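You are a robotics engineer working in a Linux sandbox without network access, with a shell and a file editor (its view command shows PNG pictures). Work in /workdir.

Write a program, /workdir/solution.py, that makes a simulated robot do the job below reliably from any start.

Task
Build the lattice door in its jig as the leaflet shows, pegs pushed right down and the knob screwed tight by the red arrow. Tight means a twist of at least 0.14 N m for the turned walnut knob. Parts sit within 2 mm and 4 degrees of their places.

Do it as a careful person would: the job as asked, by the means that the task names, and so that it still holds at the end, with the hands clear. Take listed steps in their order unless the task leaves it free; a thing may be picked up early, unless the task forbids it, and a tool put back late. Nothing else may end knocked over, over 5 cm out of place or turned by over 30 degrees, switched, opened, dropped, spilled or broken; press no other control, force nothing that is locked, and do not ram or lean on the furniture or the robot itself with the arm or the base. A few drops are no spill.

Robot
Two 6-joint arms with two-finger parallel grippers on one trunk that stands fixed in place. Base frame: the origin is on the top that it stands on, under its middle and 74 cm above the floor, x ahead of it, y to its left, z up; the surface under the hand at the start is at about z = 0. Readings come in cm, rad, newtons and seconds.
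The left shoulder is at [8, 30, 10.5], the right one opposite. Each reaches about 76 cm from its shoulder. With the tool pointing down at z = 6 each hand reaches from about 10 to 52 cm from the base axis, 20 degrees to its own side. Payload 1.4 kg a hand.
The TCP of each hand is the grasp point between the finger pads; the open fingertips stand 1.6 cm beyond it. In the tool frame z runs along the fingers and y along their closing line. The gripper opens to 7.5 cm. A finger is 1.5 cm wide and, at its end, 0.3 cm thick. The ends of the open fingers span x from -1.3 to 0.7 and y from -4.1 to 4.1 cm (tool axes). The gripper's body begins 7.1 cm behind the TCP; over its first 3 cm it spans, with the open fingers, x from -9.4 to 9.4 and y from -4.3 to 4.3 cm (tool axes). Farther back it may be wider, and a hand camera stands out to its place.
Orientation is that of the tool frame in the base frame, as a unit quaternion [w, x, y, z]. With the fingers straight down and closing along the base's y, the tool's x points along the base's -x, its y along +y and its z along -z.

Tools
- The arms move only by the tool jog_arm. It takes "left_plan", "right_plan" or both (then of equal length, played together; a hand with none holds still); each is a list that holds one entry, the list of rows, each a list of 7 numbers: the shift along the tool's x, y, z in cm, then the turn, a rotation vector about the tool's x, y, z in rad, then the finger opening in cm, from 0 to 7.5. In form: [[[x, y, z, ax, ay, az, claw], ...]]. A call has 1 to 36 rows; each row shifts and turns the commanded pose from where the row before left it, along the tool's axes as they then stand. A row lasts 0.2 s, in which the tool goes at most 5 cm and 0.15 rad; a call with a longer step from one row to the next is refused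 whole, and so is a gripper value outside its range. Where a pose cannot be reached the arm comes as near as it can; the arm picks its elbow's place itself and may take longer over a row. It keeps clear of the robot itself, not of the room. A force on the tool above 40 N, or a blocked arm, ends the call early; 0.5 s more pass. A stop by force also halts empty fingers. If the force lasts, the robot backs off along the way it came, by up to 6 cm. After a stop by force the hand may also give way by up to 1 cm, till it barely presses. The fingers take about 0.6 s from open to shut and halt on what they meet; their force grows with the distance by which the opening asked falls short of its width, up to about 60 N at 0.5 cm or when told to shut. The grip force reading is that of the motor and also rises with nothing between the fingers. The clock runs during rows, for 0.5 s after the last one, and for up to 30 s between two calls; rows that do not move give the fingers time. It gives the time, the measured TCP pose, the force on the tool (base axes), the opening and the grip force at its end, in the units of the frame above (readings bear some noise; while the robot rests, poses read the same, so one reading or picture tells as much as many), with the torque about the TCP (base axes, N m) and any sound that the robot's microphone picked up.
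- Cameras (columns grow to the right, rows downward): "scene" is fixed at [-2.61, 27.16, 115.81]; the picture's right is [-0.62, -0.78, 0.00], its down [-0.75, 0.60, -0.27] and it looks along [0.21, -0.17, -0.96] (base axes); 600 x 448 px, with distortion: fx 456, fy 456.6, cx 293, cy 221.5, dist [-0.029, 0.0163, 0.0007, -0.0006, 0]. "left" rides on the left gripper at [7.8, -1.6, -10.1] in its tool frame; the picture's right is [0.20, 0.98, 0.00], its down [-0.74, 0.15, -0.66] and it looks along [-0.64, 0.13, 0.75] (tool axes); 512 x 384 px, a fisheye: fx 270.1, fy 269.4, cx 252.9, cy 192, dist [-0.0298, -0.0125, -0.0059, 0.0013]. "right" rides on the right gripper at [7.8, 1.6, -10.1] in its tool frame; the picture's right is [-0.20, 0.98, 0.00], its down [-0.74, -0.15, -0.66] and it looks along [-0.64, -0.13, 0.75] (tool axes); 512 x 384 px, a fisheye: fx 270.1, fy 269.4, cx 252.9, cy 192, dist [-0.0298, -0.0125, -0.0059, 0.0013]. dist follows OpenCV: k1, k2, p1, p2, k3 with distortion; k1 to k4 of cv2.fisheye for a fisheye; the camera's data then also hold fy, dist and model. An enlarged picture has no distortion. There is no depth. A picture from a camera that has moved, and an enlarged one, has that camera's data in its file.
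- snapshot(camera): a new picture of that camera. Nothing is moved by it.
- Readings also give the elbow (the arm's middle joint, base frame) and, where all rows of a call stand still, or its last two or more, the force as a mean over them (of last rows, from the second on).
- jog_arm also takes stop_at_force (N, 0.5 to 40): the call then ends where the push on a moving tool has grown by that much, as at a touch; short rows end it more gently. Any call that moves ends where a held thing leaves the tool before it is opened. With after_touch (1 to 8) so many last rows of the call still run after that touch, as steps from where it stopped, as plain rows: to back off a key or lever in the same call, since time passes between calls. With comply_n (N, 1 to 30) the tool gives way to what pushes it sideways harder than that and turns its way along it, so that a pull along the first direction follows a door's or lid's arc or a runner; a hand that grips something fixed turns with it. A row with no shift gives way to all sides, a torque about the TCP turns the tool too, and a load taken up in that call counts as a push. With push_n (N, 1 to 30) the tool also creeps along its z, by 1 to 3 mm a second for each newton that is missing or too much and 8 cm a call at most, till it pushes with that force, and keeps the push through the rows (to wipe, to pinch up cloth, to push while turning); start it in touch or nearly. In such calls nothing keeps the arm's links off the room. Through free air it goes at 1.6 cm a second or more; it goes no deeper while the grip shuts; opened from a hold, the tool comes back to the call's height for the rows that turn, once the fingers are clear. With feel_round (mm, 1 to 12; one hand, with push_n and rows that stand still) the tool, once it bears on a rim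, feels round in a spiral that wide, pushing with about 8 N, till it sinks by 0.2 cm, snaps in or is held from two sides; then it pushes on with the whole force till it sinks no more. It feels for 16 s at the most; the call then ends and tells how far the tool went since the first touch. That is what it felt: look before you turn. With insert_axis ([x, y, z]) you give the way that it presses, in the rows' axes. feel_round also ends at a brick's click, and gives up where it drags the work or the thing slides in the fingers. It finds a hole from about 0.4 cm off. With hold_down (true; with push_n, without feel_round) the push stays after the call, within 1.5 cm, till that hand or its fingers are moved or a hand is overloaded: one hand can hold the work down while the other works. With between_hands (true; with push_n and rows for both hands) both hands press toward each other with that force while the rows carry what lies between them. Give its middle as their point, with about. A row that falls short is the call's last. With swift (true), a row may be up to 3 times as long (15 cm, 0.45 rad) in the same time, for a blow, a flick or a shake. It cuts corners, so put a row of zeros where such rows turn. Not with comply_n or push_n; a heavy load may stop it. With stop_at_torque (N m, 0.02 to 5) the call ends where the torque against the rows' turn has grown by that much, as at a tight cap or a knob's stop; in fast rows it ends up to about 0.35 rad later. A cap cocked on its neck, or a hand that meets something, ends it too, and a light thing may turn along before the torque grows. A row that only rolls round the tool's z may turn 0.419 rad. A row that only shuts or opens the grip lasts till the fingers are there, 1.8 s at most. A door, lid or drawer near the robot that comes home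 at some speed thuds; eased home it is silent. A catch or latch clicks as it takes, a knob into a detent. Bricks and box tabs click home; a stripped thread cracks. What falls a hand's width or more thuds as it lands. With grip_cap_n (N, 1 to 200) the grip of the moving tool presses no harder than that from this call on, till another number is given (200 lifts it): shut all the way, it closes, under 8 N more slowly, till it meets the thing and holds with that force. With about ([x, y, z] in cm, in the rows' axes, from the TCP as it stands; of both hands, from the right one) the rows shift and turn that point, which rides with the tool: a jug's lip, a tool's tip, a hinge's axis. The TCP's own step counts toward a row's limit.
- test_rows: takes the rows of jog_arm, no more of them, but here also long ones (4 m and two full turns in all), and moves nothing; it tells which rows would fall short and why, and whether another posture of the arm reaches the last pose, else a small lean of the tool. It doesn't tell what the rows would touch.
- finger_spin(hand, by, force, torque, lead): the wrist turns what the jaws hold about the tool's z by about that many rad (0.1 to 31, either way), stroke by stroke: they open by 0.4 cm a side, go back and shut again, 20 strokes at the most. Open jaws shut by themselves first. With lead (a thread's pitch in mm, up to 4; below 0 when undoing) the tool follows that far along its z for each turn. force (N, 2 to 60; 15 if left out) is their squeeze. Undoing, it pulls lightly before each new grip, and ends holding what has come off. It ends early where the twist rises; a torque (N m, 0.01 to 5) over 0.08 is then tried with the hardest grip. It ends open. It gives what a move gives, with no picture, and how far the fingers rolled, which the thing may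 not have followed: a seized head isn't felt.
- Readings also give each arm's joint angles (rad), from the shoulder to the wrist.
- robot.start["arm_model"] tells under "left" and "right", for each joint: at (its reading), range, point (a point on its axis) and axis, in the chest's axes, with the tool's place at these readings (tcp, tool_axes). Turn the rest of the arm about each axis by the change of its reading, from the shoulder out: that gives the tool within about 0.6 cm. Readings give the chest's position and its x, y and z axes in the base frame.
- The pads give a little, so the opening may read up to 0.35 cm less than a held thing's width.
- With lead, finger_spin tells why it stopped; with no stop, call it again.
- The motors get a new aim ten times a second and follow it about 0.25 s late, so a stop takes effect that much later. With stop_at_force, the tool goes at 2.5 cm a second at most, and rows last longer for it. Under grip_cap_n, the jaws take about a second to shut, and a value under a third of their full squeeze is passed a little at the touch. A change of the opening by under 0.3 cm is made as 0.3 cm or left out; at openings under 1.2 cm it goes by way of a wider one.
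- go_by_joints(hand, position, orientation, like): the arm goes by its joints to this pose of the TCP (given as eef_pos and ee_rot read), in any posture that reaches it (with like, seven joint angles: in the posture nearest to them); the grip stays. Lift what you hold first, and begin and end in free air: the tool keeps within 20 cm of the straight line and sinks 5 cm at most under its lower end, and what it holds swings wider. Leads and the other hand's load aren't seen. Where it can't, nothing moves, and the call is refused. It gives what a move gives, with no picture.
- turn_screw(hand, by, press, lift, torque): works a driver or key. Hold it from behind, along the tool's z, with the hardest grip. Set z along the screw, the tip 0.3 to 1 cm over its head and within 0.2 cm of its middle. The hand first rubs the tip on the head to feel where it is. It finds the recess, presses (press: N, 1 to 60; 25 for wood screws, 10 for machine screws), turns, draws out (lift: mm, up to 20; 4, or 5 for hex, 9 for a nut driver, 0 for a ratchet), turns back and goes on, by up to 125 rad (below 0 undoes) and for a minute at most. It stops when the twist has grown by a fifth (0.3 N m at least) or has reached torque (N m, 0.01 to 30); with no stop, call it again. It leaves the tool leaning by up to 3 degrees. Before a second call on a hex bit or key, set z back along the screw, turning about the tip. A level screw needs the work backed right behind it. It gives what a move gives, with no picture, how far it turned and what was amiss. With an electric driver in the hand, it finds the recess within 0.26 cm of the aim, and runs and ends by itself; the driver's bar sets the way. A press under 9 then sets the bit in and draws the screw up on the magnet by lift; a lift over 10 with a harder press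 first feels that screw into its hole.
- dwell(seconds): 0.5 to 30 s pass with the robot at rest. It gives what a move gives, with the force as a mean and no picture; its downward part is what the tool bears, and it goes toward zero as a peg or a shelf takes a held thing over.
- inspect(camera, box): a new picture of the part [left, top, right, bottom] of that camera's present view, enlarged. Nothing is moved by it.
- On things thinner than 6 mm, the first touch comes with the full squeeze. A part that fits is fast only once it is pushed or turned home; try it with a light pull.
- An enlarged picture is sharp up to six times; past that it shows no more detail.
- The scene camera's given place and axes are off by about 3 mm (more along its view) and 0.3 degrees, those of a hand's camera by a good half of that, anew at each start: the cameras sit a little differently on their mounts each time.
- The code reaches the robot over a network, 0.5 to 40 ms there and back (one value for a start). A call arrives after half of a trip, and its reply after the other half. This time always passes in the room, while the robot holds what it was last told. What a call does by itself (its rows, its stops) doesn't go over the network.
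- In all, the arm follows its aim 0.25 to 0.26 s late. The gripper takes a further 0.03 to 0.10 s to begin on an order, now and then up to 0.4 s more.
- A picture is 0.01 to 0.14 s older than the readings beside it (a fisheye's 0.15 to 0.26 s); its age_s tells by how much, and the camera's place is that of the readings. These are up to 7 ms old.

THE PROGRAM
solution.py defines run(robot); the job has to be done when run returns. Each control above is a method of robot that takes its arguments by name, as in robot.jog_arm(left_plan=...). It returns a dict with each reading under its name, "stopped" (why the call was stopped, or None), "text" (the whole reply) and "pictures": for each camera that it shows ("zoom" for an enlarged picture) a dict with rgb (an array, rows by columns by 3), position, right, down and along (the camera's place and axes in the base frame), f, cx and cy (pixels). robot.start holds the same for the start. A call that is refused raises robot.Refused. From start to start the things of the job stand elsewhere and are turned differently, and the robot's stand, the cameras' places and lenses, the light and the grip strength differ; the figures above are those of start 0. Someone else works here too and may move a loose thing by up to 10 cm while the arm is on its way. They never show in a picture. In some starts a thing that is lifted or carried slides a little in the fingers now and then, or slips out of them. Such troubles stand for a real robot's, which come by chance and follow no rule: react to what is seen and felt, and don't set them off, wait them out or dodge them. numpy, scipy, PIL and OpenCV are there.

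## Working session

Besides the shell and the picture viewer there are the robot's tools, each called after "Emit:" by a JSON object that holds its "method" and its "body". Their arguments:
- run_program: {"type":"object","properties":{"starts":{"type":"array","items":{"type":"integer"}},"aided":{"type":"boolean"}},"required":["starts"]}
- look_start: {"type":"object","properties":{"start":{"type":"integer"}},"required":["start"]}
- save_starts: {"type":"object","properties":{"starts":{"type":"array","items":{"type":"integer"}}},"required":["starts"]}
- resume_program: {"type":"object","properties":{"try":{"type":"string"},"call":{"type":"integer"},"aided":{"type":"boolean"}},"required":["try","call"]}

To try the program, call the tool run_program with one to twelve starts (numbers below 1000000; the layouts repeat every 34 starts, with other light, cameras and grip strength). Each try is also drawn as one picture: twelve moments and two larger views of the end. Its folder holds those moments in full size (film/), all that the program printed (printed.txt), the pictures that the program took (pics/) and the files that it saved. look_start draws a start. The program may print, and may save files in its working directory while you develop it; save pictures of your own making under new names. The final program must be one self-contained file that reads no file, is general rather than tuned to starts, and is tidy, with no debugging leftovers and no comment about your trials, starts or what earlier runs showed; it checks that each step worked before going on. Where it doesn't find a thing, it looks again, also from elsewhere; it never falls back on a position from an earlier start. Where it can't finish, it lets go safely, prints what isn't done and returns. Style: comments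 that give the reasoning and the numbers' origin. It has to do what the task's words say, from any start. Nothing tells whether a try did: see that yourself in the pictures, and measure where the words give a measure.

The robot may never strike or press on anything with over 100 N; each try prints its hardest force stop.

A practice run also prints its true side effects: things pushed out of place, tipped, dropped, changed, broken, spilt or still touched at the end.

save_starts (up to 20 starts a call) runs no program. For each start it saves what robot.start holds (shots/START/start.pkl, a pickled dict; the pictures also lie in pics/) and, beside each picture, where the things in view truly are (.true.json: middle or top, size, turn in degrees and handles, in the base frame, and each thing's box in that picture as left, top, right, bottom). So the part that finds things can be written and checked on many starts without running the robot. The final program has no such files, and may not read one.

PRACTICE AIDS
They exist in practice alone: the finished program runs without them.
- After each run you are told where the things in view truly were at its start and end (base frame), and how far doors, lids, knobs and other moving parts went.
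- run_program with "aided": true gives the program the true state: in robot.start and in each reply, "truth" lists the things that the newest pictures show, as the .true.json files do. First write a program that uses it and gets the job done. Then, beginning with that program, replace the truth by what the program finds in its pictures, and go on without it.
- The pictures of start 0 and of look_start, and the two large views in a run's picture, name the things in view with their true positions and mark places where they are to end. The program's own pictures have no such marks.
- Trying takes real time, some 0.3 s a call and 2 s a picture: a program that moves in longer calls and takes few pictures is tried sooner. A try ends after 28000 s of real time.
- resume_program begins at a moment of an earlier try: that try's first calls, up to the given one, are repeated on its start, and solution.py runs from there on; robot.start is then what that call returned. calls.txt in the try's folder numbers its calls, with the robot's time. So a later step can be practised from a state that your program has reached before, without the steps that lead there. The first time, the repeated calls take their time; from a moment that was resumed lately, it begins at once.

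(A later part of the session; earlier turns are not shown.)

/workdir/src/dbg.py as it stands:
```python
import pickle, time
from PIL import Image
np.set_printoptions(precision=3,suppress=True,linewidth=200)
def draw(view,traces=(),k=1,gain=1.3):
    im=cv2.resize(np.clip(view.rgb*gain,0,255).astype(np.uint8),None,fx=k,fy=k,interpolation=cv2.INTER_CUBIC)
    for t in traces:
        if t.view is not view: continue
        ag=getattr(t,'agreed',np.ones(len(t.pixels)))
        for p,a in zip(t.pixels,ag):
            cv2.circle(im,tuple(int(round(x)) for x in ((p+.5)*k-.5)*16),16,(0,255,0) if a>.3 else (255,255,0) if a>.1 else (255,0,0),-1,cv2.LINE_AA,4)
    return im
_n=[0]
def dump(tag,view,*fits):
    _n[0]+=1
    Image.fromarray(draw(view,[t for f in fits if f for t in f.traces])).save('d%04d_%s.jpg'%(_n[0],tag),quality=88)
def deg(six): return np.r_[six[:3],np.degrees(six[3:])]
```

View /workdir/tmp/a.png

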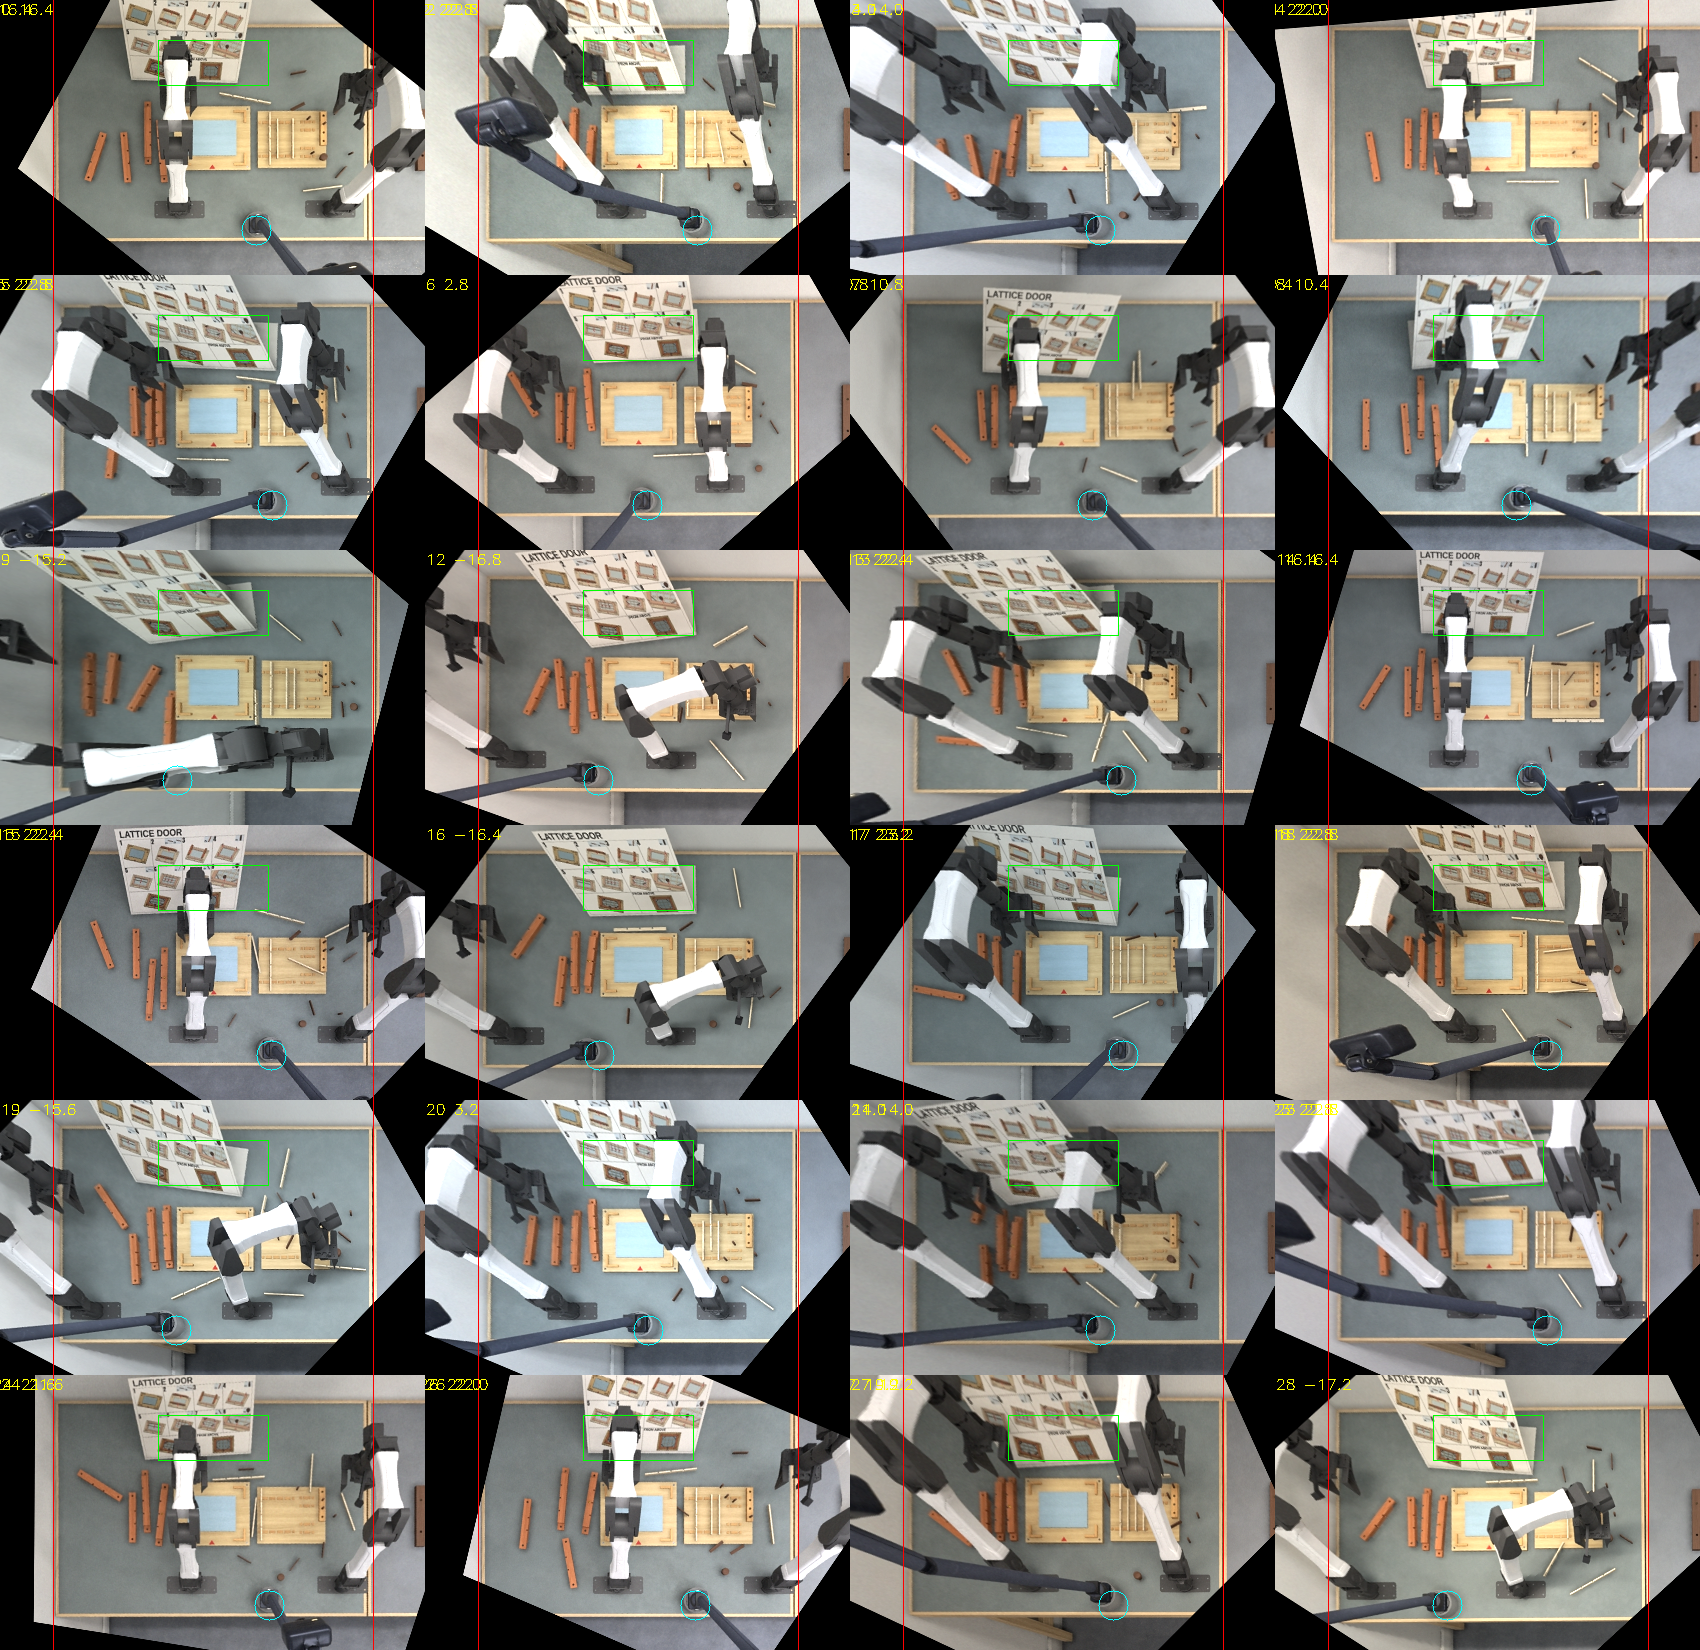

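```bash
cd /workdir && ls parts src runs && cat build.py && cat parts/00_head.py parts/10_shapes.py
```

```text
parts:
00_head.py
10_shapes.py
15_things.py
20_vision.py
30_arm.py

runs:
003_start19
004_start4
005_start4
006_start4
007_start6
008_start0
008_start1
008_start11
008_start2
008_start5
008_start9
009_start0
010_start1
010_start12
010_start3
010_start9

src:
c1.py
c10.py
c2.py
c3.py
c4.py
c5.py
c6.py
c7.py
c8.py
c9.py
dbg.py
dv.py
e1.py
e2.py
e3.py
e4.py
kin0.py
t1.py
xlib.py
xv.py
import glob,sys,re
src=''.join(open(f).read() for f in sorted(glob.glob('/workdir/parts/*.py')))
args=sys.argv[1:]
if args and args[0]=='final':
    src=''.join(l for l in src.splitlines(True) if '#DBG' not in l)
else:
    src+='\n'+open('/workdir/src/dbg.py').read()
    for a in args: src+='\n'+open(a).read()
open('/workdir/solution.py','w').write(src.rstrip()+'\n')
compile(src,'solution.py','exec')
"""Build the lattice door in its jig.

The arms' readings are degrees off and the joints of the door have about half a millimetre of play, so the
work is guided by sight: models of the jig and of the parts are fitted to the edges in enlarged pictures.
The jig tells where a hand truly is, the fit of a held part tells how it sits in the fingers, and the hand
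is moved till the part stands over its place. Lengths are in cm, angles in rad; a pose is a 4 x 4 matrix.
"""
import collections
import itertools
import math

import cv2
import numpy as np
from scipy.optimize import least_squares
from scipy.spatial import ConvexHull
from scipy.spatial.transform import Rotation

# ---------------------------------------------------------------------------------------------- geometry

X, Y, Z = np.eye(3)


def unit(v):
    return v / (np.linalg.norm(v, axis=-1, keepdims=True) + 1e-12)


def rot(vector):
    return cv2.Rodrigues(np.asarray(vector, float))[0]


def rotvec(matrix):
    return Rotation.from_matrix(matrix).as_rotvec()


def pose(place=(0, 0, 0), axes=None):
    result = np.eye(4)
    result[:3, 3] = place
    if axes is not None:
        result[:3, :3] = axes
    return result


def turned(vector):
    return pose(axes=rot(vector))


def inv(a):
    return pose(-a[:3, :3].T @ a[:3, 3], a[:3, :3].T)


def apply(a, points):
    return np.asarray(points, float) @ a[:3, :3].T + a[:3, 3]


def shifted(a, by):
    return pose(by) @ a


def twist(six):
    """A small motion, given as three shifts and three turns, as a pose."""
    return pose(six[:3], rot(six[3:]))


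def untwist(a):
    return np.concatenate([a[:3, 3], rotvec(a[:3, :3])])


def blend(a, b, share):
    """The pose that lies this share of the straight way from a to b."""
    axes = a[:3, :3] @ rot(share * rotvec(a[:3, :3].T @ b[:3, :3]))
    return pose(a[:3, 3] + share * (b[:3, 3] - a[:3, 3]), axes)


def gap(a, b):
    """The distance and the angle between two poses."""
    cosine = (np.sum(a[:3, :3] * b[:3, :3]) - 1) / 2
    return float(np.linalg.norm(a[:3, 3] - b[:3, 3])), math.acos(min(1.0, max(-1.0, cosine)))


def line(start, end, step):
    """Poses along the straight way, at most a step (and 0.04 rad for each cm of it) apart."""
    distance, angle = gap(start, end)
    count = max(1, math.ceil(max(distance / step, angle / min(0.13, 0.04 * step + 0.01))))
    return [blend(start, end, (k + 1) / count) for k in range(count)]


def heading(vector):
    return math.atan2(vector[1], vector[0])


def wrap(angle):
    return (angle + math.pi) % (2 * math.pi) - math.pi


# ------------------------------------------------------------------------------------------------ shapes

MAT, BLACK, BLUE, PLY, BEECH, CHERRY, WALNUT, MAPLE, WHITE, BRASS, OTHER = range(11)


class Block:
    """A convex piece of one material: its corners, its faces' planes and its edges."""

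    def __init__(self, corners, material):
        hull = ConvexHull(corners)
        self.corners, self.material = hull.points[hull.vertices], material
        self.planes = hull.equations[np.unique(np.round(hull.equations, 5) + 0.0, axis=0, return_index=True)[1]]
        self.edges = []
        for i, (triangle, beside) in enumerate(zip(hull.simplices, hull.neighbors)):
            for k, j in enumerate(beside):
                one, other = hull.equations[i, :3], hull.equations[j, :3]
                if j > i and one @ other < 0.99999:
                    self.edges.append((*hull.points[np.delete(triangle, k)], one, other))

    def depth(self, points):
        """How far points lie inside (negative outside)."""
        return -(points @ self.planes[:, :3].T + self.planes[:, 3]).max(axis=-1)


def box(xs, ys, zs, material):
    return Block(list(itertools.product(xs, ys, zs)), material)


def lathe(profile, material, at=(0, 0)):
    """A round piece about an upright axis, from (radius, height) pairs."""
    angles = np.arange(24) * math.pi / 12
    return Block([(at[0] + r * math.cos(a), at[1] + r * math.sin(a), z) for r, z in profile for a in angles], material)


def ring(x, y, z, radius):
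    angles = np.arange(13) * math.pi / 6
    radius *= 1.025  # the middles of the twelve chords then lie on the circle
    return [(x + radius * math.cos(a), y + radius * math.sin(a), z) for a in angles]


class Shape:
    """A rigid union of blocks, with sample points along the edges that show and along marks on top faces."""

    def __init__(self, blocks, marks=(), spacing=0.3):
        self.blocks = blocks
        corners = np.vstack([b.corners for b in blocks])
        self.low, self.high = corners.min(axis=0), corners.max(axis=0)
        self.radius = np.linalg.norm(corners, axis=1).max()
        most = max(len(b.planes) for b in blocks)
        self.planes = np.array([np.resize(b.planes, (most, 4)) for b in blocks])
        lines = [(*edge, b.material) for b in blocks for edge in b.edges]
        lines += [(np.array(a), np.array(b), Z, Z, OTHER) for mark in marks for a, b in zip(mark, mark[1:])]
        rows = []
        for a, b, one, other, material in lines:
            length = np.linalg.norm(b - a)
            count = max(math.ceil(length / spacing), 2 if length > 0.35 else 1)
            for share in (np.arange(count) + 0.5) / count:
                rows.append([*(a + share * (b - a)), *(b - a) / count, *one, *other, material])
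        rows = np.array(rows)
        points, one, other = rows[:, :3], rows[:, 6:9], rows[:, 9:12]
        # An edge that lies within the union, or on a face that runs on into the next block, does not show.
        covered = [self.depth(points + 0.01 * (a - 0.5 * b)) > 0 for a, b in ((one, other), (other, one))]
        hollow = self.depth(points + 0.01 * (one + other)) > 0
        mark = rows[:, 12] == OTHER
        keep = mark | ~(covered[0] | covered[1]) | (hollow & (covered[0] != covered[1]))
        self.rows, self.hollow = rows[keep], (hollow | mark)[keep]
        self.hollow_face = np.where(covered[0][:, None], other, one)[keep]
        self.smooth = (np.sum(one * other, axis=1) > 0.85)[keep] & ~self.hollow

    def depth(self, points):
        return -(points @ self.planes[..., :3].transpose(0, 2, 1) + self.planes[:, None, :, 3]).max(axis=2).min(axis=0)

    def hides(self, eye, points, margin):
        """Which points (in the shape's frame) lie behind the shape, grown by a margin, as seen from eye."""
        rays = points - eye
        with np.errstate(divide="ignore", invalid="ignore"):
            a, b = (self.low - margin - eye) / rays, (self.high + margin - eye) / rays
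            hidden = np.maximum(np.minimum(a, b).max(axis=1), 0) < np.minimum(np.maximum(a, b).min(axis=1), 1)
            if hidden.any():
                slope = self.planes[..., :3] @ rays[hidden].T
                cross = (margin - self.planes[..., 3] - self.planes[..., :3] @ eye)[..., None] / slope
                enter, leave = np.where(slope < 0, cross, 0).max(axis=1), np.where(slope >= 0, cross, 1).min(axis=1)
                hidden[hidden] = (np.maximum(enter, 0) < np.minimum(leave, 1)).any(axis=0)
        return hidden
```

```bash
cd /workdir && cat parts/15_things.py parts/20_vision.py
```

```text
# ------------------------------------------------------------------------------- the jig and the parts
# All sizes were measured in enlarged pictures of the things themselves.

BOARD = 1.2  # the jig's board, on which the door lies
STOP_X, STOP_Y = 9.935, 12.435  # inner faces of the jig's corner stops
ARROW = [(-10.3, 0, BOARD), (-12.11, 1.21, BOARD), (-12.11, -1.21, BOARD), (-10.3, 0, BOARD)]
CORNERS = list(itertools.product((-1, 1), repeat=2))


def jig_shape():
    blocks = [box((-12.5, 12.5), (-15, 15), (0, BOARD), PLY),
              box((-6.936, 6.936), (-9.44, 9.44), (BOARD, BOARD + 0.39), BLUE)]
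    for a, b in CORNERS:
        for xs, ys in (((-3.99, 0.856), (0, 0.856)), ((0, 0.856), (-3.99, 0))):
            blocks.append(box(a * np.add(STOP_X, xs), b * np.add(STOP_Y, ys), (BOARD, BOARD + 0.54), BEECH))
    return Shape(blocks, [ARROW] + [ring(a * 11.41, b * 13.92, BOARD, 0.4) for a, b in CORNERS], spacing=0.53)


def teeth(half_length, notches, width):
    """The stretches of a part's length that are left between its notches."""
    ends = [-half_length] + [x + side * width / 2 for x in notches for side in (-1, 1)] + [half_length]
    return list(zip(ends[::2], ends[1::2]))


def member_shape(half_length, lap_side, notches, studded=False, d=(2.6, 1.3, 0.8, 0.57, 0.6, 0.44, 1.3, 0.3, 0.4)):
    """A stile (its end laps below, lap_side -1) or a rail (laps above), with blind notches toward +y."""
    lap, half_width, half_height, notch, deep, hole, inset, stud, floor = d
    shoulder, back = half_length - lap, half_width - deep
    width, height = (-half_width, half_width), (-half_height, half_height)
    blocks = [box((-shoulder, shoulder), (-half_width, back), height, CHERRY),
              box((-shoulder, shoulder), (back, half_width), (-half_height, -floor), CHERRY)]
    blocks += [box(xs, (back, half_width), (-floor, half_height), CHERRY) for xs in teeth(shoulder, notches, notch)]
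    blocks += [box((end * shoulder, end * half_length), width, (0, lap_side * half_height), CHERRY) for end in (-1, 1)]
    if studded:
        blocks.append(lathe([(stud, half_height), (stud, 1.5), (stud - 0.1, 1.6)], BRASS))
    top = max(0, lap_side * half_height)
    return Shape(blocks, [ring(end * (half_length - inset), 0, top, hole) for end in (-1, 1)])


def bar_shape(half_length, notch_side, notches, d=(0.25, 0.6, 0.57, 0.0)):
    """A lattice bar, halved from above (notch_side 1) or from below (-1) where the other bars cross it."""
    half_width, half_height, notch, floor = d
    width = (-half_width, half_width)
    blocks = [box((-half_length, half_length), width, (notch_side * floor, -notch_side * half_height), MAPLE)]
    blocks += [box(xs, width, (notch_side * floor, notch_side * half_height), MAPLE)
               for xs in teeth(half_length, notches, notch)]
    return Shape(blocks)


def brace_shape(d=(3.15, 0.2, 0.6, 0.2, 0.15, 0.15)):
    """A corner brace: both ends pointed at a right angle, and eased at the bottom."""
    half_length, half_width, half_height, point, rise, ease = d
    corners = []
    for z, length in ((half_height, half_length), (rise - half_height, half_length), (-half_height, half_length - ease)):
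        corners += [(a * (length - point * abs(b)), b * half_width, z) for a in (-1, 1) for b in (-1, 0, 1)]
    return Shape([Block(corners, WALNUT)], spacing=0.2)


def peg_shape(d=(0.4, 1.4, 0.1, 0.15)):
    radius, half, ease, rise = d
    return Shape([lathe([(radius - ease, -half), (radius, rise - half), (radius, half - rise), (radius - ease, half)],
                        WALNUT)], spacing=0.15)


def knob_shape(d=(0.95, -0.9, 0.75, -0.1, 1.4, 0.4, 1.1, 1.15)):
    foot, foot_top, neck, neck_at, cap, cap_low, cap_high, crown = d
    return Shape([lathe([(foot, -1.4), (foot, foot_top), (neck, neck_at)], WALNUT),
                  lathe([(neck, neck_at), (cap, cap_low), (cap, cap_high), (crown, 1.4)], WALNUT)], spacing=0.2)


def tray_shape(d=(11, 13.2, 0.9, -2.9, 10.6, -13.2, -11, 2.1)):
    """The parts board with its block for pegs."""
    x, y, top, near, far, right, left, high = d
    return Shape([box((-x, x), (-y, y), (0, top), PLY), box((near, far), (right, left), (top, high), BEECH)], spacing=0.53)


JIG, TRAY = jig_shape(), tray_shape()
# The tray's low combs, which only the fingers have to mind, as (middle, half sizes).
COMBS = ([((x, 5.7, 1), (0.5, 7.2, 0.2)) for x in (-6.5, 6.5)]
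         + [((x, -6.4, 1), (0.5, 2.8, 0.2)) for x in (-6.9, -3.7, 3.3, 6.5)])

DOWN = np.diag([-1.0, 1, -1])  # the tool's axes with the fingers straight down
TIP_CORNERS = np.array([(0.7, 0, 1.6), (-0.45, 0, 1.6)])
Grip = collections.namedtuple("Grip", "cost tool width upright")  # tool: its pose in the part's frame


def fingers_at(axes, x, floor):
    """The tool with these axes, its lowest fingertip corner at the floor and its pads' middle over x."""
    corners, pad = TIP_CORNERS @ axes.T, axes @ (0, 0, 1.1)
    return pose((x - pad[0], -pad[1], floor - corners[:, 2].min()), axes)


class Kind:
    """A kind of part: its shape, the poses in which it looks the same, and the ways to hold it. A long part
    lies along its x and a round one along its z; +z is up in the door."""

    def __init__(self, name, shape, half, spots=(), turns=1, reversible=False):
        self.name, self.shape, self.half = name, shape, np.array(half)
        self.material, self.round = shape.blocks[0].material, not spots
        self.twins = [turned(2 * math.pi * k / turns * Z) @ turned(end * math.pi * X)
                      for k in range(turns) for end in range(1 + reversible)]
        self.grips = sorted(self.round_grips() if self.round else self.long_grips(spots), key=lambda grip: grip.cost)
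        r = self.half.min()
        self.spheres = np.array([(*place, r) for place in itertools.product(
            *(np.linspace(r - h, h - r, math.ceil((h - r) / max(r, 0.4) / 0.7) + 1) for h in self.half))])

    def long_grips(self, spots):
        """Across any face at some spots along the part; the tips stay 0.2 cm above its underside."""
        for face, x, flip, lean in itertools.product(range(4), spots, (0, 1), np.arange(-0.6, 0.81, 0.2)):
            width, height = self.half[1:][::-1 if face % 2 else 1]
            floor = max(0.2 - height, height - 1.1) if height > 0.3 else 0.03 - height
            tool = turned(face * math.pi / 2 * X) @ fingers_at(rot(flip * math.pi * Z) @ DOWN @ rot(lean * Y), x, floor)
            # The camera sees only what lies ahead of the fingers, so it is better to have more there.
            cost = 3 * abs(lean) + 2 * abs(x) / self.half[0] + 0.02 * x * (2 * flip - 1)
            yield Grip(cost, tool, 2 * width, face == 0)

    def round_grips(self):
        """By the upper end, and from the side for a part that lies."""
        radius, height = self.half[1:]
        for twin in self.twins:
            for lean in np.arange(-0.6, 0.81, 0.2):
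                tool = fingers_at(DOWN @ rot(lean * Y), 0, height - 1.05)
                yield Grip(3 * abs(lean), twin @ tool, 2 * radius, True)
            for lean in np.arange(-0.6, 0.61, 0.3):
                tool = fingers_at(DOWN @ rot(lean * Y), height - 0.45, max(0.05 - radius, -0.8))
                yield Grip(1 + 3 * abs(lean), twin @ turned(math.pi / 2 * Y) @ tool, 2 * radius, False)


STILE_SPOTS, BAR_SPOTS = (-7, -3.2, -1.7, 1.7, 3.2, 7), (-7, -3.2, -1.7, 1.7, 3.2, 7)
STUDDED = Kind("studded stile", member_shape(12.35, -1, (-5, 0, 5), True), (12.35, 1.3, 0.8), STILE_SPOTS)
PLAIN = Kind("plain stile", member_shape(12.35, -1, (-5, 0, 5)), (12.35, 1.3, 0.8), STILE_SPOTS)
RAIL = Kind("rail", member_shape(9.85, 1, (-2.5, 2.5)), (9.85, 1.3, 0.8), (-4.3, -0.7, 0.7, 4.3))
LONG = Kind("long bar", bar_shape(10.3, 1, (-5, 0, 5)), (10.3, 0.25, 0.6), BAR_SPOTS, 2)
SHORT = Kind("short bar", bar_shape(7.8, -1, (-2.5, 2.5)), (7.8, 0.25, 0.6), (-5, -0.5, 0.5, 5), 2)
BRACE = Kind("brace", brace_shape(), (3.15, 0.2, 0.6), (-2, -0.7, 0, 0.7, 2), 2)
PEG = Kind("peg", peg_shape(), (0.4, 0.4, 1.4), turns=24, reversible=True)
KNOB = Kind("knob", knob_shape(), (1.4, 1.4, 1.4), turns=24)
KINDS = [STUDDED, PLAIN, RAIL, LONG, SHORT, BRACE, PEG, KNOB]


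class Slot:
    """A part's place in the jig's frame. Each guide (slot, x, y, axes) names an earlier part that it has to
    meet at that point, along those axes."""

    def __init__(self, kind, x, y, height, yaw=0.0, guides=()):
        self.kind, self.pose, self.guides = kind, pose((x, y, BOARD + height), rot(yaw * math.pi * Z)), guides


def leaflet():
    """The leaflet's steps, each a list of slots whose order is free. The red arrow lies toward -x."""
    stiles = {a: Slot(kind, a * 8.55, 0, 0.8, a / 2) for a, kind in ((-1, STUDDED), (1, PLAIN))}
    rails = {b: Slot(RAIL, 0, b * 11.05, 0.8, (b + 1) / 2, [(stiles[a], a * 8.55, b * 11.05, "xy") for a in stiles])
             for b in (-1, 1)}
    pegs = [Slot(PEG, a * 8.55, b * 11.05, 1.4, 0, [(rails[b], a * 8.55, b * 11.05, "xy")]) for a, b in CORNERS]
    longs = {a: Slot(LONG, a * 2.5, 0, 1.0, 0.5, [(rails[b], a * 2.5, b * 10, "xy") for b in rails]) for a in (-1, 1)}
    shorts = {b: Slot(SHORT, 0, b * 5, 1.0, 0, [(stiles[a], a * 7.5, b * 5, "xy") for a in stiles]
                      + [(longs[a], a * 2.5, b * 5, "xy") for a in longs]) for b in (0, -1, 1)}
    braces = [Slot(BRACE, a * 5, b * 7.5, 1.0, -a * b / 4,
                   [(longs[a], a * 2.75, b * 9.75, "x"), (rails[b], a * 2.75, b * 9.75, "y"),
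                    (stiles[a], a * 7.25, b * 5.25, "x"), (shorts[b], a * 7.25, b * 5.25, "y")]) for a, b in CORNERS]
    knob = Slot(KNOB, -8.55, 0, 3.0, 0, [(stiles[-1], -8.55, 0, "xy")])
    return [[stiles[-1]], [stiles[1]], list(rails.values()), pegs, list(longs.values()), list(shorts.values()),
            braces, [knob]]


# ------------------------------------------------------------------------------------------------ vision

# Materials as log(R/G), log(G/B) with their scatter, and the range of log(G) about that of lit plywood.
# Adding 14 to the 8-bit values undoes the toe of the sRGB curve, so that shade leaves these ratios alone.
COLOURS = np.array([
    (-0.060, 0.015, 0.030, -1.40, -0.10),  # mat
    (0.050, 0.060, 0.040, -2.50, -0.80),  # black
    (-0.125, -0.065, 0.030, -0.70, 0.40),  # blue
    (0.145, 0.335, 0.040, -0.90, 0.35),  # plywood
    (0.250, 0.430, 0.050, -1.10, 0.30),  # beech
    (0.460, 0.370, 0.065, -1.40, -0.10),  # cherry
    (0.230, 0.140, 0.055, -2.00, -0.65),  # walnut
    (0.070, 0.170, 0.040, -0.60, 0.60),  # maple
    (0.015, 0.025, 0.030, -0.45, 0.80),  # white
    (0.220, 0.850, 0.120, -1.60, 0.50),  # brass
], np.float32)


def chroma(rgb):
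    return np.log(rgb + np.float32(14)) @ np.array([[1, 0, 0], [-1, 1, 1], [0, -1, 0]], np.float32)


class Palette:
    """Tells materials apart for one camera, whose cast and gain are taken from the jig's plywood and panel."""

    def __init__(self):
        self.offset, self.gain, self.doubt = np.array([0, 0, math.log(150)], np.float32), 1.0, 2.0

    def learn(self, plywood, panel):
        plywood, panel = chroma(plywood), chroma(panel)
        span = COLOURS[PLY, :2] - COLOURS[BLUE, :2]
        self.gain = float((plywood - panel)[:2] @ span / (span @ span))
        middle = (plywood + panel)[:2] / 2 - self.gain * (COLOURS[PLY, :2] + COLOURS[BLUE, :2]) / 2
        self.offset, self.doubt = np.array([*middle, plywood[2]], np.float32), 1.0

    def shares(self, rgb):
        """The likelihood of each material, along a new last axis."""
        c = (chroma(rgb) - self.offset)[..., None]
        hue = (c[..., 0, :] / self.gain - COLOURS[:, 0]) ** 2 + (c[..., 1, :] / self.gain - COLOURS[:, 1]) ** 2
        light = np.maximum(np.maximum(COLOURS[:, 3] - c[..., 2, :], c[..., 2, :] - COLOURS[:, 4]), 0)
        misfit = (hue / COLOURS[:, 2] ** 2 + (light / 0.12) ** 2) / self.doubt ** 2
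        weight = (1 + misfit / 8) ** -5
        weight = np.concatenate([weight, np.full_like(weight[..., :1], 0.002)], axis=-1)
        return weight / weight.sum(axis=-1, keepdims=True)


class View:
    """A picture without distortion, the pose of its camera, and the bodies of the robot that block it."""

    def __init__(self, picture, camera, palette, blockers=()):
        self.rgb, self.f = picture["rgb"], picture["f"]
        self.centre = np.array([picture["cx"], picture["cy"]])
        self.camera, self.palette, self.blockers = camera, palette, list(blockers)
        self.size = np.array(self.rgb.shape[1::-1])

    def project(self, points):
        local = apply(inv(self.camera), points)
        return self.centre + self.f * local[..., :2] / np.maximum(local[..., 2:], 0.1)

    def inside(self, pixels, border=2):
        return np.all((pixels >= border) & (pixels <= self.size - 1 - border), axis=-1)

    def rays(self, pixels):
        flat = (np.asarray(pixels, float) - self.centre) / self.f
        return unit(flat @ self.camera[:3, :2].T + self.camera[:3, 2])

    def on_level(self, pixels, height):
        rays = self.rays(pixels)
        return self.camera[:3, 3] + rays * ((height - self.camera[2, 3]) / np.minimum(rays[..., 2:], -0.02))

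    def hidden(self, points, bodies=()):
        """Which points are behind one of the bodies, each a (shape, pose, margin), or behind the robot."""
        hidden = np.zeros(len(points), bool)
        for shape, where, margin in itertools.chain(bodies, self.blockers):
            back = inv(where)
            hidden |= shape.hides(apply(back, self.camera[:3, 3]), apply(back, points), margin)
        return hidden

    def colours(self, pixels, blur=0.0):
        image = cv2.GaussianBlur(self.rgb, (0, 0), blur) if blur else self.rgb
        grid = np.ascontiguousarray(pixels, np.float32)
        return cv2.remap(image.astype(np.float32), grid, None, cv2.INTER_LINEAR, borderMode=cv2.BORDER_REPLICATE)


class Trace:
    """The edge samples of some bodies that show in one view, and how they slide across themselves in the
    picture when all the bodies move by a small twist in a given frame."""

    def __init__(self, view, bodies, frame, others):
        eye, found = view.camera[:3, 3], []
        for number, (shape, where) in enumerate(bodies):
            rows = shape.rows
            sight = unit(apply(inv(where), eye) - rows[:, :3])
            one, other = np.sum(rows[:, 6:9] * sight, axis=1), np.sum(rows[:, 9:12] * sight, axis=1)
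            outline = ((one > 0) != (other > 0)) & ~shape.hollow
            # A crease beside a face that is seen almost edge-on merges with the outline next to it.
            crease = np.where(shape.hollow, np.sum(shape.hollow_face * sight, axis=1), np.minimum(one, other)) > 0.08
            shows = outline | (crease & ~shape.smooth)
            rows, axes = rows[shows], where[:3, :3].T
            found.append(np.column_stack([apply(where, rows[:, :3]), rows[:, 3:6] @ axes,
                                          (rows[:, 6:9] + rows[:, 9:12]) @ axes, rows[:, 12], outline[shows],
                                          np.full(len(rows), number), np.flatnonzero(shows)]))
        found = np.vstack(found)
        found = found[view.inside(view.project(found[:, :3]), 3)]
        found = found[~view.hidden(found[:, :3], [(shape, where, -0.01) for shape, where in bodies] + list(others))]
        self.view, self.points, self.pixels = view, found[:, :3], view.project(found[:, :3])
        self.material, self.body, self.row = (found[:, k].astype(int) for k in (9, 11, 12))
        self.outline = found[:, 10] > 0
        along = (view.project(self.points + 0.01 * found[:, 3:6]) - self.pixels) * 100
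        self.length = np.linalg.norm(along, axis=1)
        self.weight = np.minimum(self.length / 4, 1)  # samples less than 4 px apart tell the same thing
        self.along = unit(along)
        across = self.along[:, ::-1] * [1, -1]
        local = apply(inv(view.camera), self.points)
        push = np.column_stack([across, -np.sum(across * local[:, :2], axis=1) / local[:, 2]]) * view.f / local[:, 2:]
        push = push @ view.camera[:3, :3].T
        outward = np.where(np.sum(push * found[:, 6:9], axis=1) < 0, -1.0, 1.0)[:, None]
        self.across, push = across * outward, push * outward @ frame[:3, :3]
        self.slide = np.hstack([push, np.cross(apply(inv(frame), self.points), push)])

    def read(self, stride, reach):
        """Along each sample's normal, from -reach to reach strides: the size of the colour step, and a
        response from 0 to 1 that tells how much the place looks like this edge of this material."""
        steps = np.arange(-reach - 2, reach + 3) * stride
        sideways = self.along * np.clip(self.length / 4, 0.5, 1.5 * stride)[:, None]
        grid = self.pixels[:, None] + steps[:, None] * self.across[:, None]
        grid = np.vstack([grid - sideways[:, None], grid, grid + sideways[:, None]])
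        colour = self.view.colours(grid, 0.5 * stride if stride > 1 else 0).reshape(3, -1, len(steps), 3).mean(axis=0)
        own = np.take_along_axis(self.view.palette.shares(colour), self.material[:, None, None], axis=2)[..., 0]
        within, beyond = own[:, :-4], own[:, 4:]
        self.step = np.linalg.norm(colour[:, 3:-1] - colour[:, 1:-3], axis=2)
        contrast = self.step / (colour[:, 2:-2].mean(axis=2) + 30)
        edge = contrast ** 2 / (contrast ** 2 + 0.12 ** 2)
        crest = self.step / (cv2.dilate(self.step, np.ones((1, 3))) + 1e-6)
        edge *= crest ** 2
        fits = np.where(self.outline[:, None], within * (1 - 0.5 * beyond), 0.8 * np.minimum(within, beyond))
        fits[self.material == OTHER] = 0.7
        self.response = edge * (0.15 + 0.85 * fits)


class Fit:
    """The result of match: the motion found, its covariance, and how well the edges then agree."""

    def __init__(self, motion, covariance=None, score=0.0, support=0.0, traces=()):
        self.motion, self.covariance, self.score, self.support, self.traces = motion, covariance, score, support, traces


def search(slide, response, weight, mean, covariance, rng):
    """The twist that puts the most samples on edges: a cross-entropy search, then a sweep along each main
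    axis, since the few samples that fix a long part along its length count little in the search."""
    count, width = response.shape
    start = np.arange(count) * width
    root = np.linalg.cholesky(covariance)
    slide, weighted = (slide @ root).astype(np.float32), (response * weight[:, None]).astype(np.float32)
    centre = np.linalg.solve(root, mean)

    def merit(tries, table):
        index = np.clip(tries.astype(np.float32) @ slide.T + width / 2, 0, width - 1).astype(np.int32)
        return table.ravel()[index + start].sum(axis=1) - 0.15 * np.sum((tries - centre) ** 2, axis=1)

    best, spread = np.zeros(6), np.eye(6)
    for blur in (1.6, 1.3, 1.0, 0.8):
        table = cv2.GaussianBlur(weighted, (9, 1), blur) * blur
        tries = np.vstack([np.zeros(6), best, best + rng.standard_normal((300, 6)) @ spread.T])
        elite = tries[np.argsort(-merit(tries, table))[:20]]
        best = elite[0]
        spread = np.linalg.cholesky((elite - best).T @ (elite - best) / len(elite) + 1e-4 * np.eye(6))
    for axis in np.tile(np.linalg.eigh(slide.T @ slide)[1].T[::-1], (2, 1)):
        tries = best + np.linspace(-1, 1, 41)[:, None] ** 3 * 3 * axis
        best = tries[np.argmax(merit(tries, table))]
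    return root @ best


def polish(traces, reach, mean, covariance, start):
    """Robust least squares on the nearest edge crests, found to a fraction of a pixel."""
    slide, step, response, weight = (np.concatenate([getattr(t, name) for t in traces])
                                     for name in ("slide", "step", "response", "weight"))
    left, here, right = step[:, :-2], step[:, 1:-1], step[:, 2:]
    crests = np.arange(1 - reach, reach) + 0.5 * (left - right) / np.minimum(left - 2 * here + right, -1e-6)
    strength = np.where((here >= left) & (here > right), response[:, 1:-1], 0)
    prior, six, each = np.linalg.inv(covariance), start, np.arange(len(slide))
    for width in (1.5, 1.2, 0.9, 0.7, 0.6, 0.6):
        pull = strength * np.exp(-0.5 * ((crests - (slide @ six)[:, None]) / width) ** 2)
        nearest = pull.argmax(axis=1)
        trust = weight * pull[each, nearest] / 0.4 ** 2  # a good crest is true to about 0.4 px
        information = slide.T @ (trust[:, None] * slide) + prior
        six = np.linalg.solve(information, slide.T @ (trust * crests[each, nearest]) + prior @ mean)
    agreed = (strength * np.exp(-0.5 * (crests - (slide @ six)[:, None]) ** 2)).max(axis=1)
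    split = np.cumsum([len(t.weight) for t in traces])[:-1]
    for trace, a, b in zip(traces, np.split(agreed, split), np.split(crests[each, nearest] - slide @ six, split)):
        trace.agreed, trace.miss = a, b
    return six, np.linalg.inv(information), float(agreed @ weight), float(weight.sum())


def match(views, bodies, frame, doubt, others=()):
    """Find the common motion of the bodies, each a (shape, pose), that lays their edges on those in the
    views. doubt holds the standard deviations (or the covariance) of that motion's twist in the given frame."""
    prior = np.diag(np.square(doubt)) if np.ndim(doubt) == 1 else doubt
    rng, total, window, result = np.random.default_rng(0), np.eye(4), prior, Fit(np.eye(4))
    settled = 0
    for _ in range(7):
        motion = frame @ total @ inv(frame)
        moved = [(shape, motion @ where) for shape, where in bodies]
        traces = [t for t in (Trace(view, moved, frame @ total, others) for view in views) if len(t.weight)]
        if sum(len(t.weight) for t in traces) < 6:
            return Fit(np.eye(4))
        slide = np.vstack([t.slide for t in traces])
        scatter = np.percentile(np.sqrt(np.sum(slide @ window * slide, axis=1)), 85)
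        stride, mean = max(1.0, scatter / 5), -untwist(total)
        reach = 4 if settled else int(np.clip(3 * scatter / stride + 2, 5, 15))
        for trace in traces:
            trace.read(stride, reach)
        six = np.zeros(6)
        if not settled:
            six = search(slide / stride, np.vstack([t.response for t in traces]),
                         np.concatenate([t.weight for t in traces]), mean if window is prior else six, window, rng)
        if stride > 1:
            # What is left to search is about a stride across the edges, and no more than before along them.
            left = np.linalg.inv(slide.T @ slide / len(slide) / (0.9 * stride) ** 2 + np.linalg.inv(window))
            total, window = total @ twist(six), (left + left.T) / 2
            continue
        six, covariance, agreed, weight = polish(traces, reach, mean, prior, six)
        total = total @ twist(six)
        result = Fit(frame @ total @ inv(frame), covariance, agreed / weight, weight, traces)
        settled += 1
        if np.abs(slide @ six).max() < 1.0 or settled > 2:
            break
        window = 0.01 * window if scatter > 0.5 else window
    return result
```

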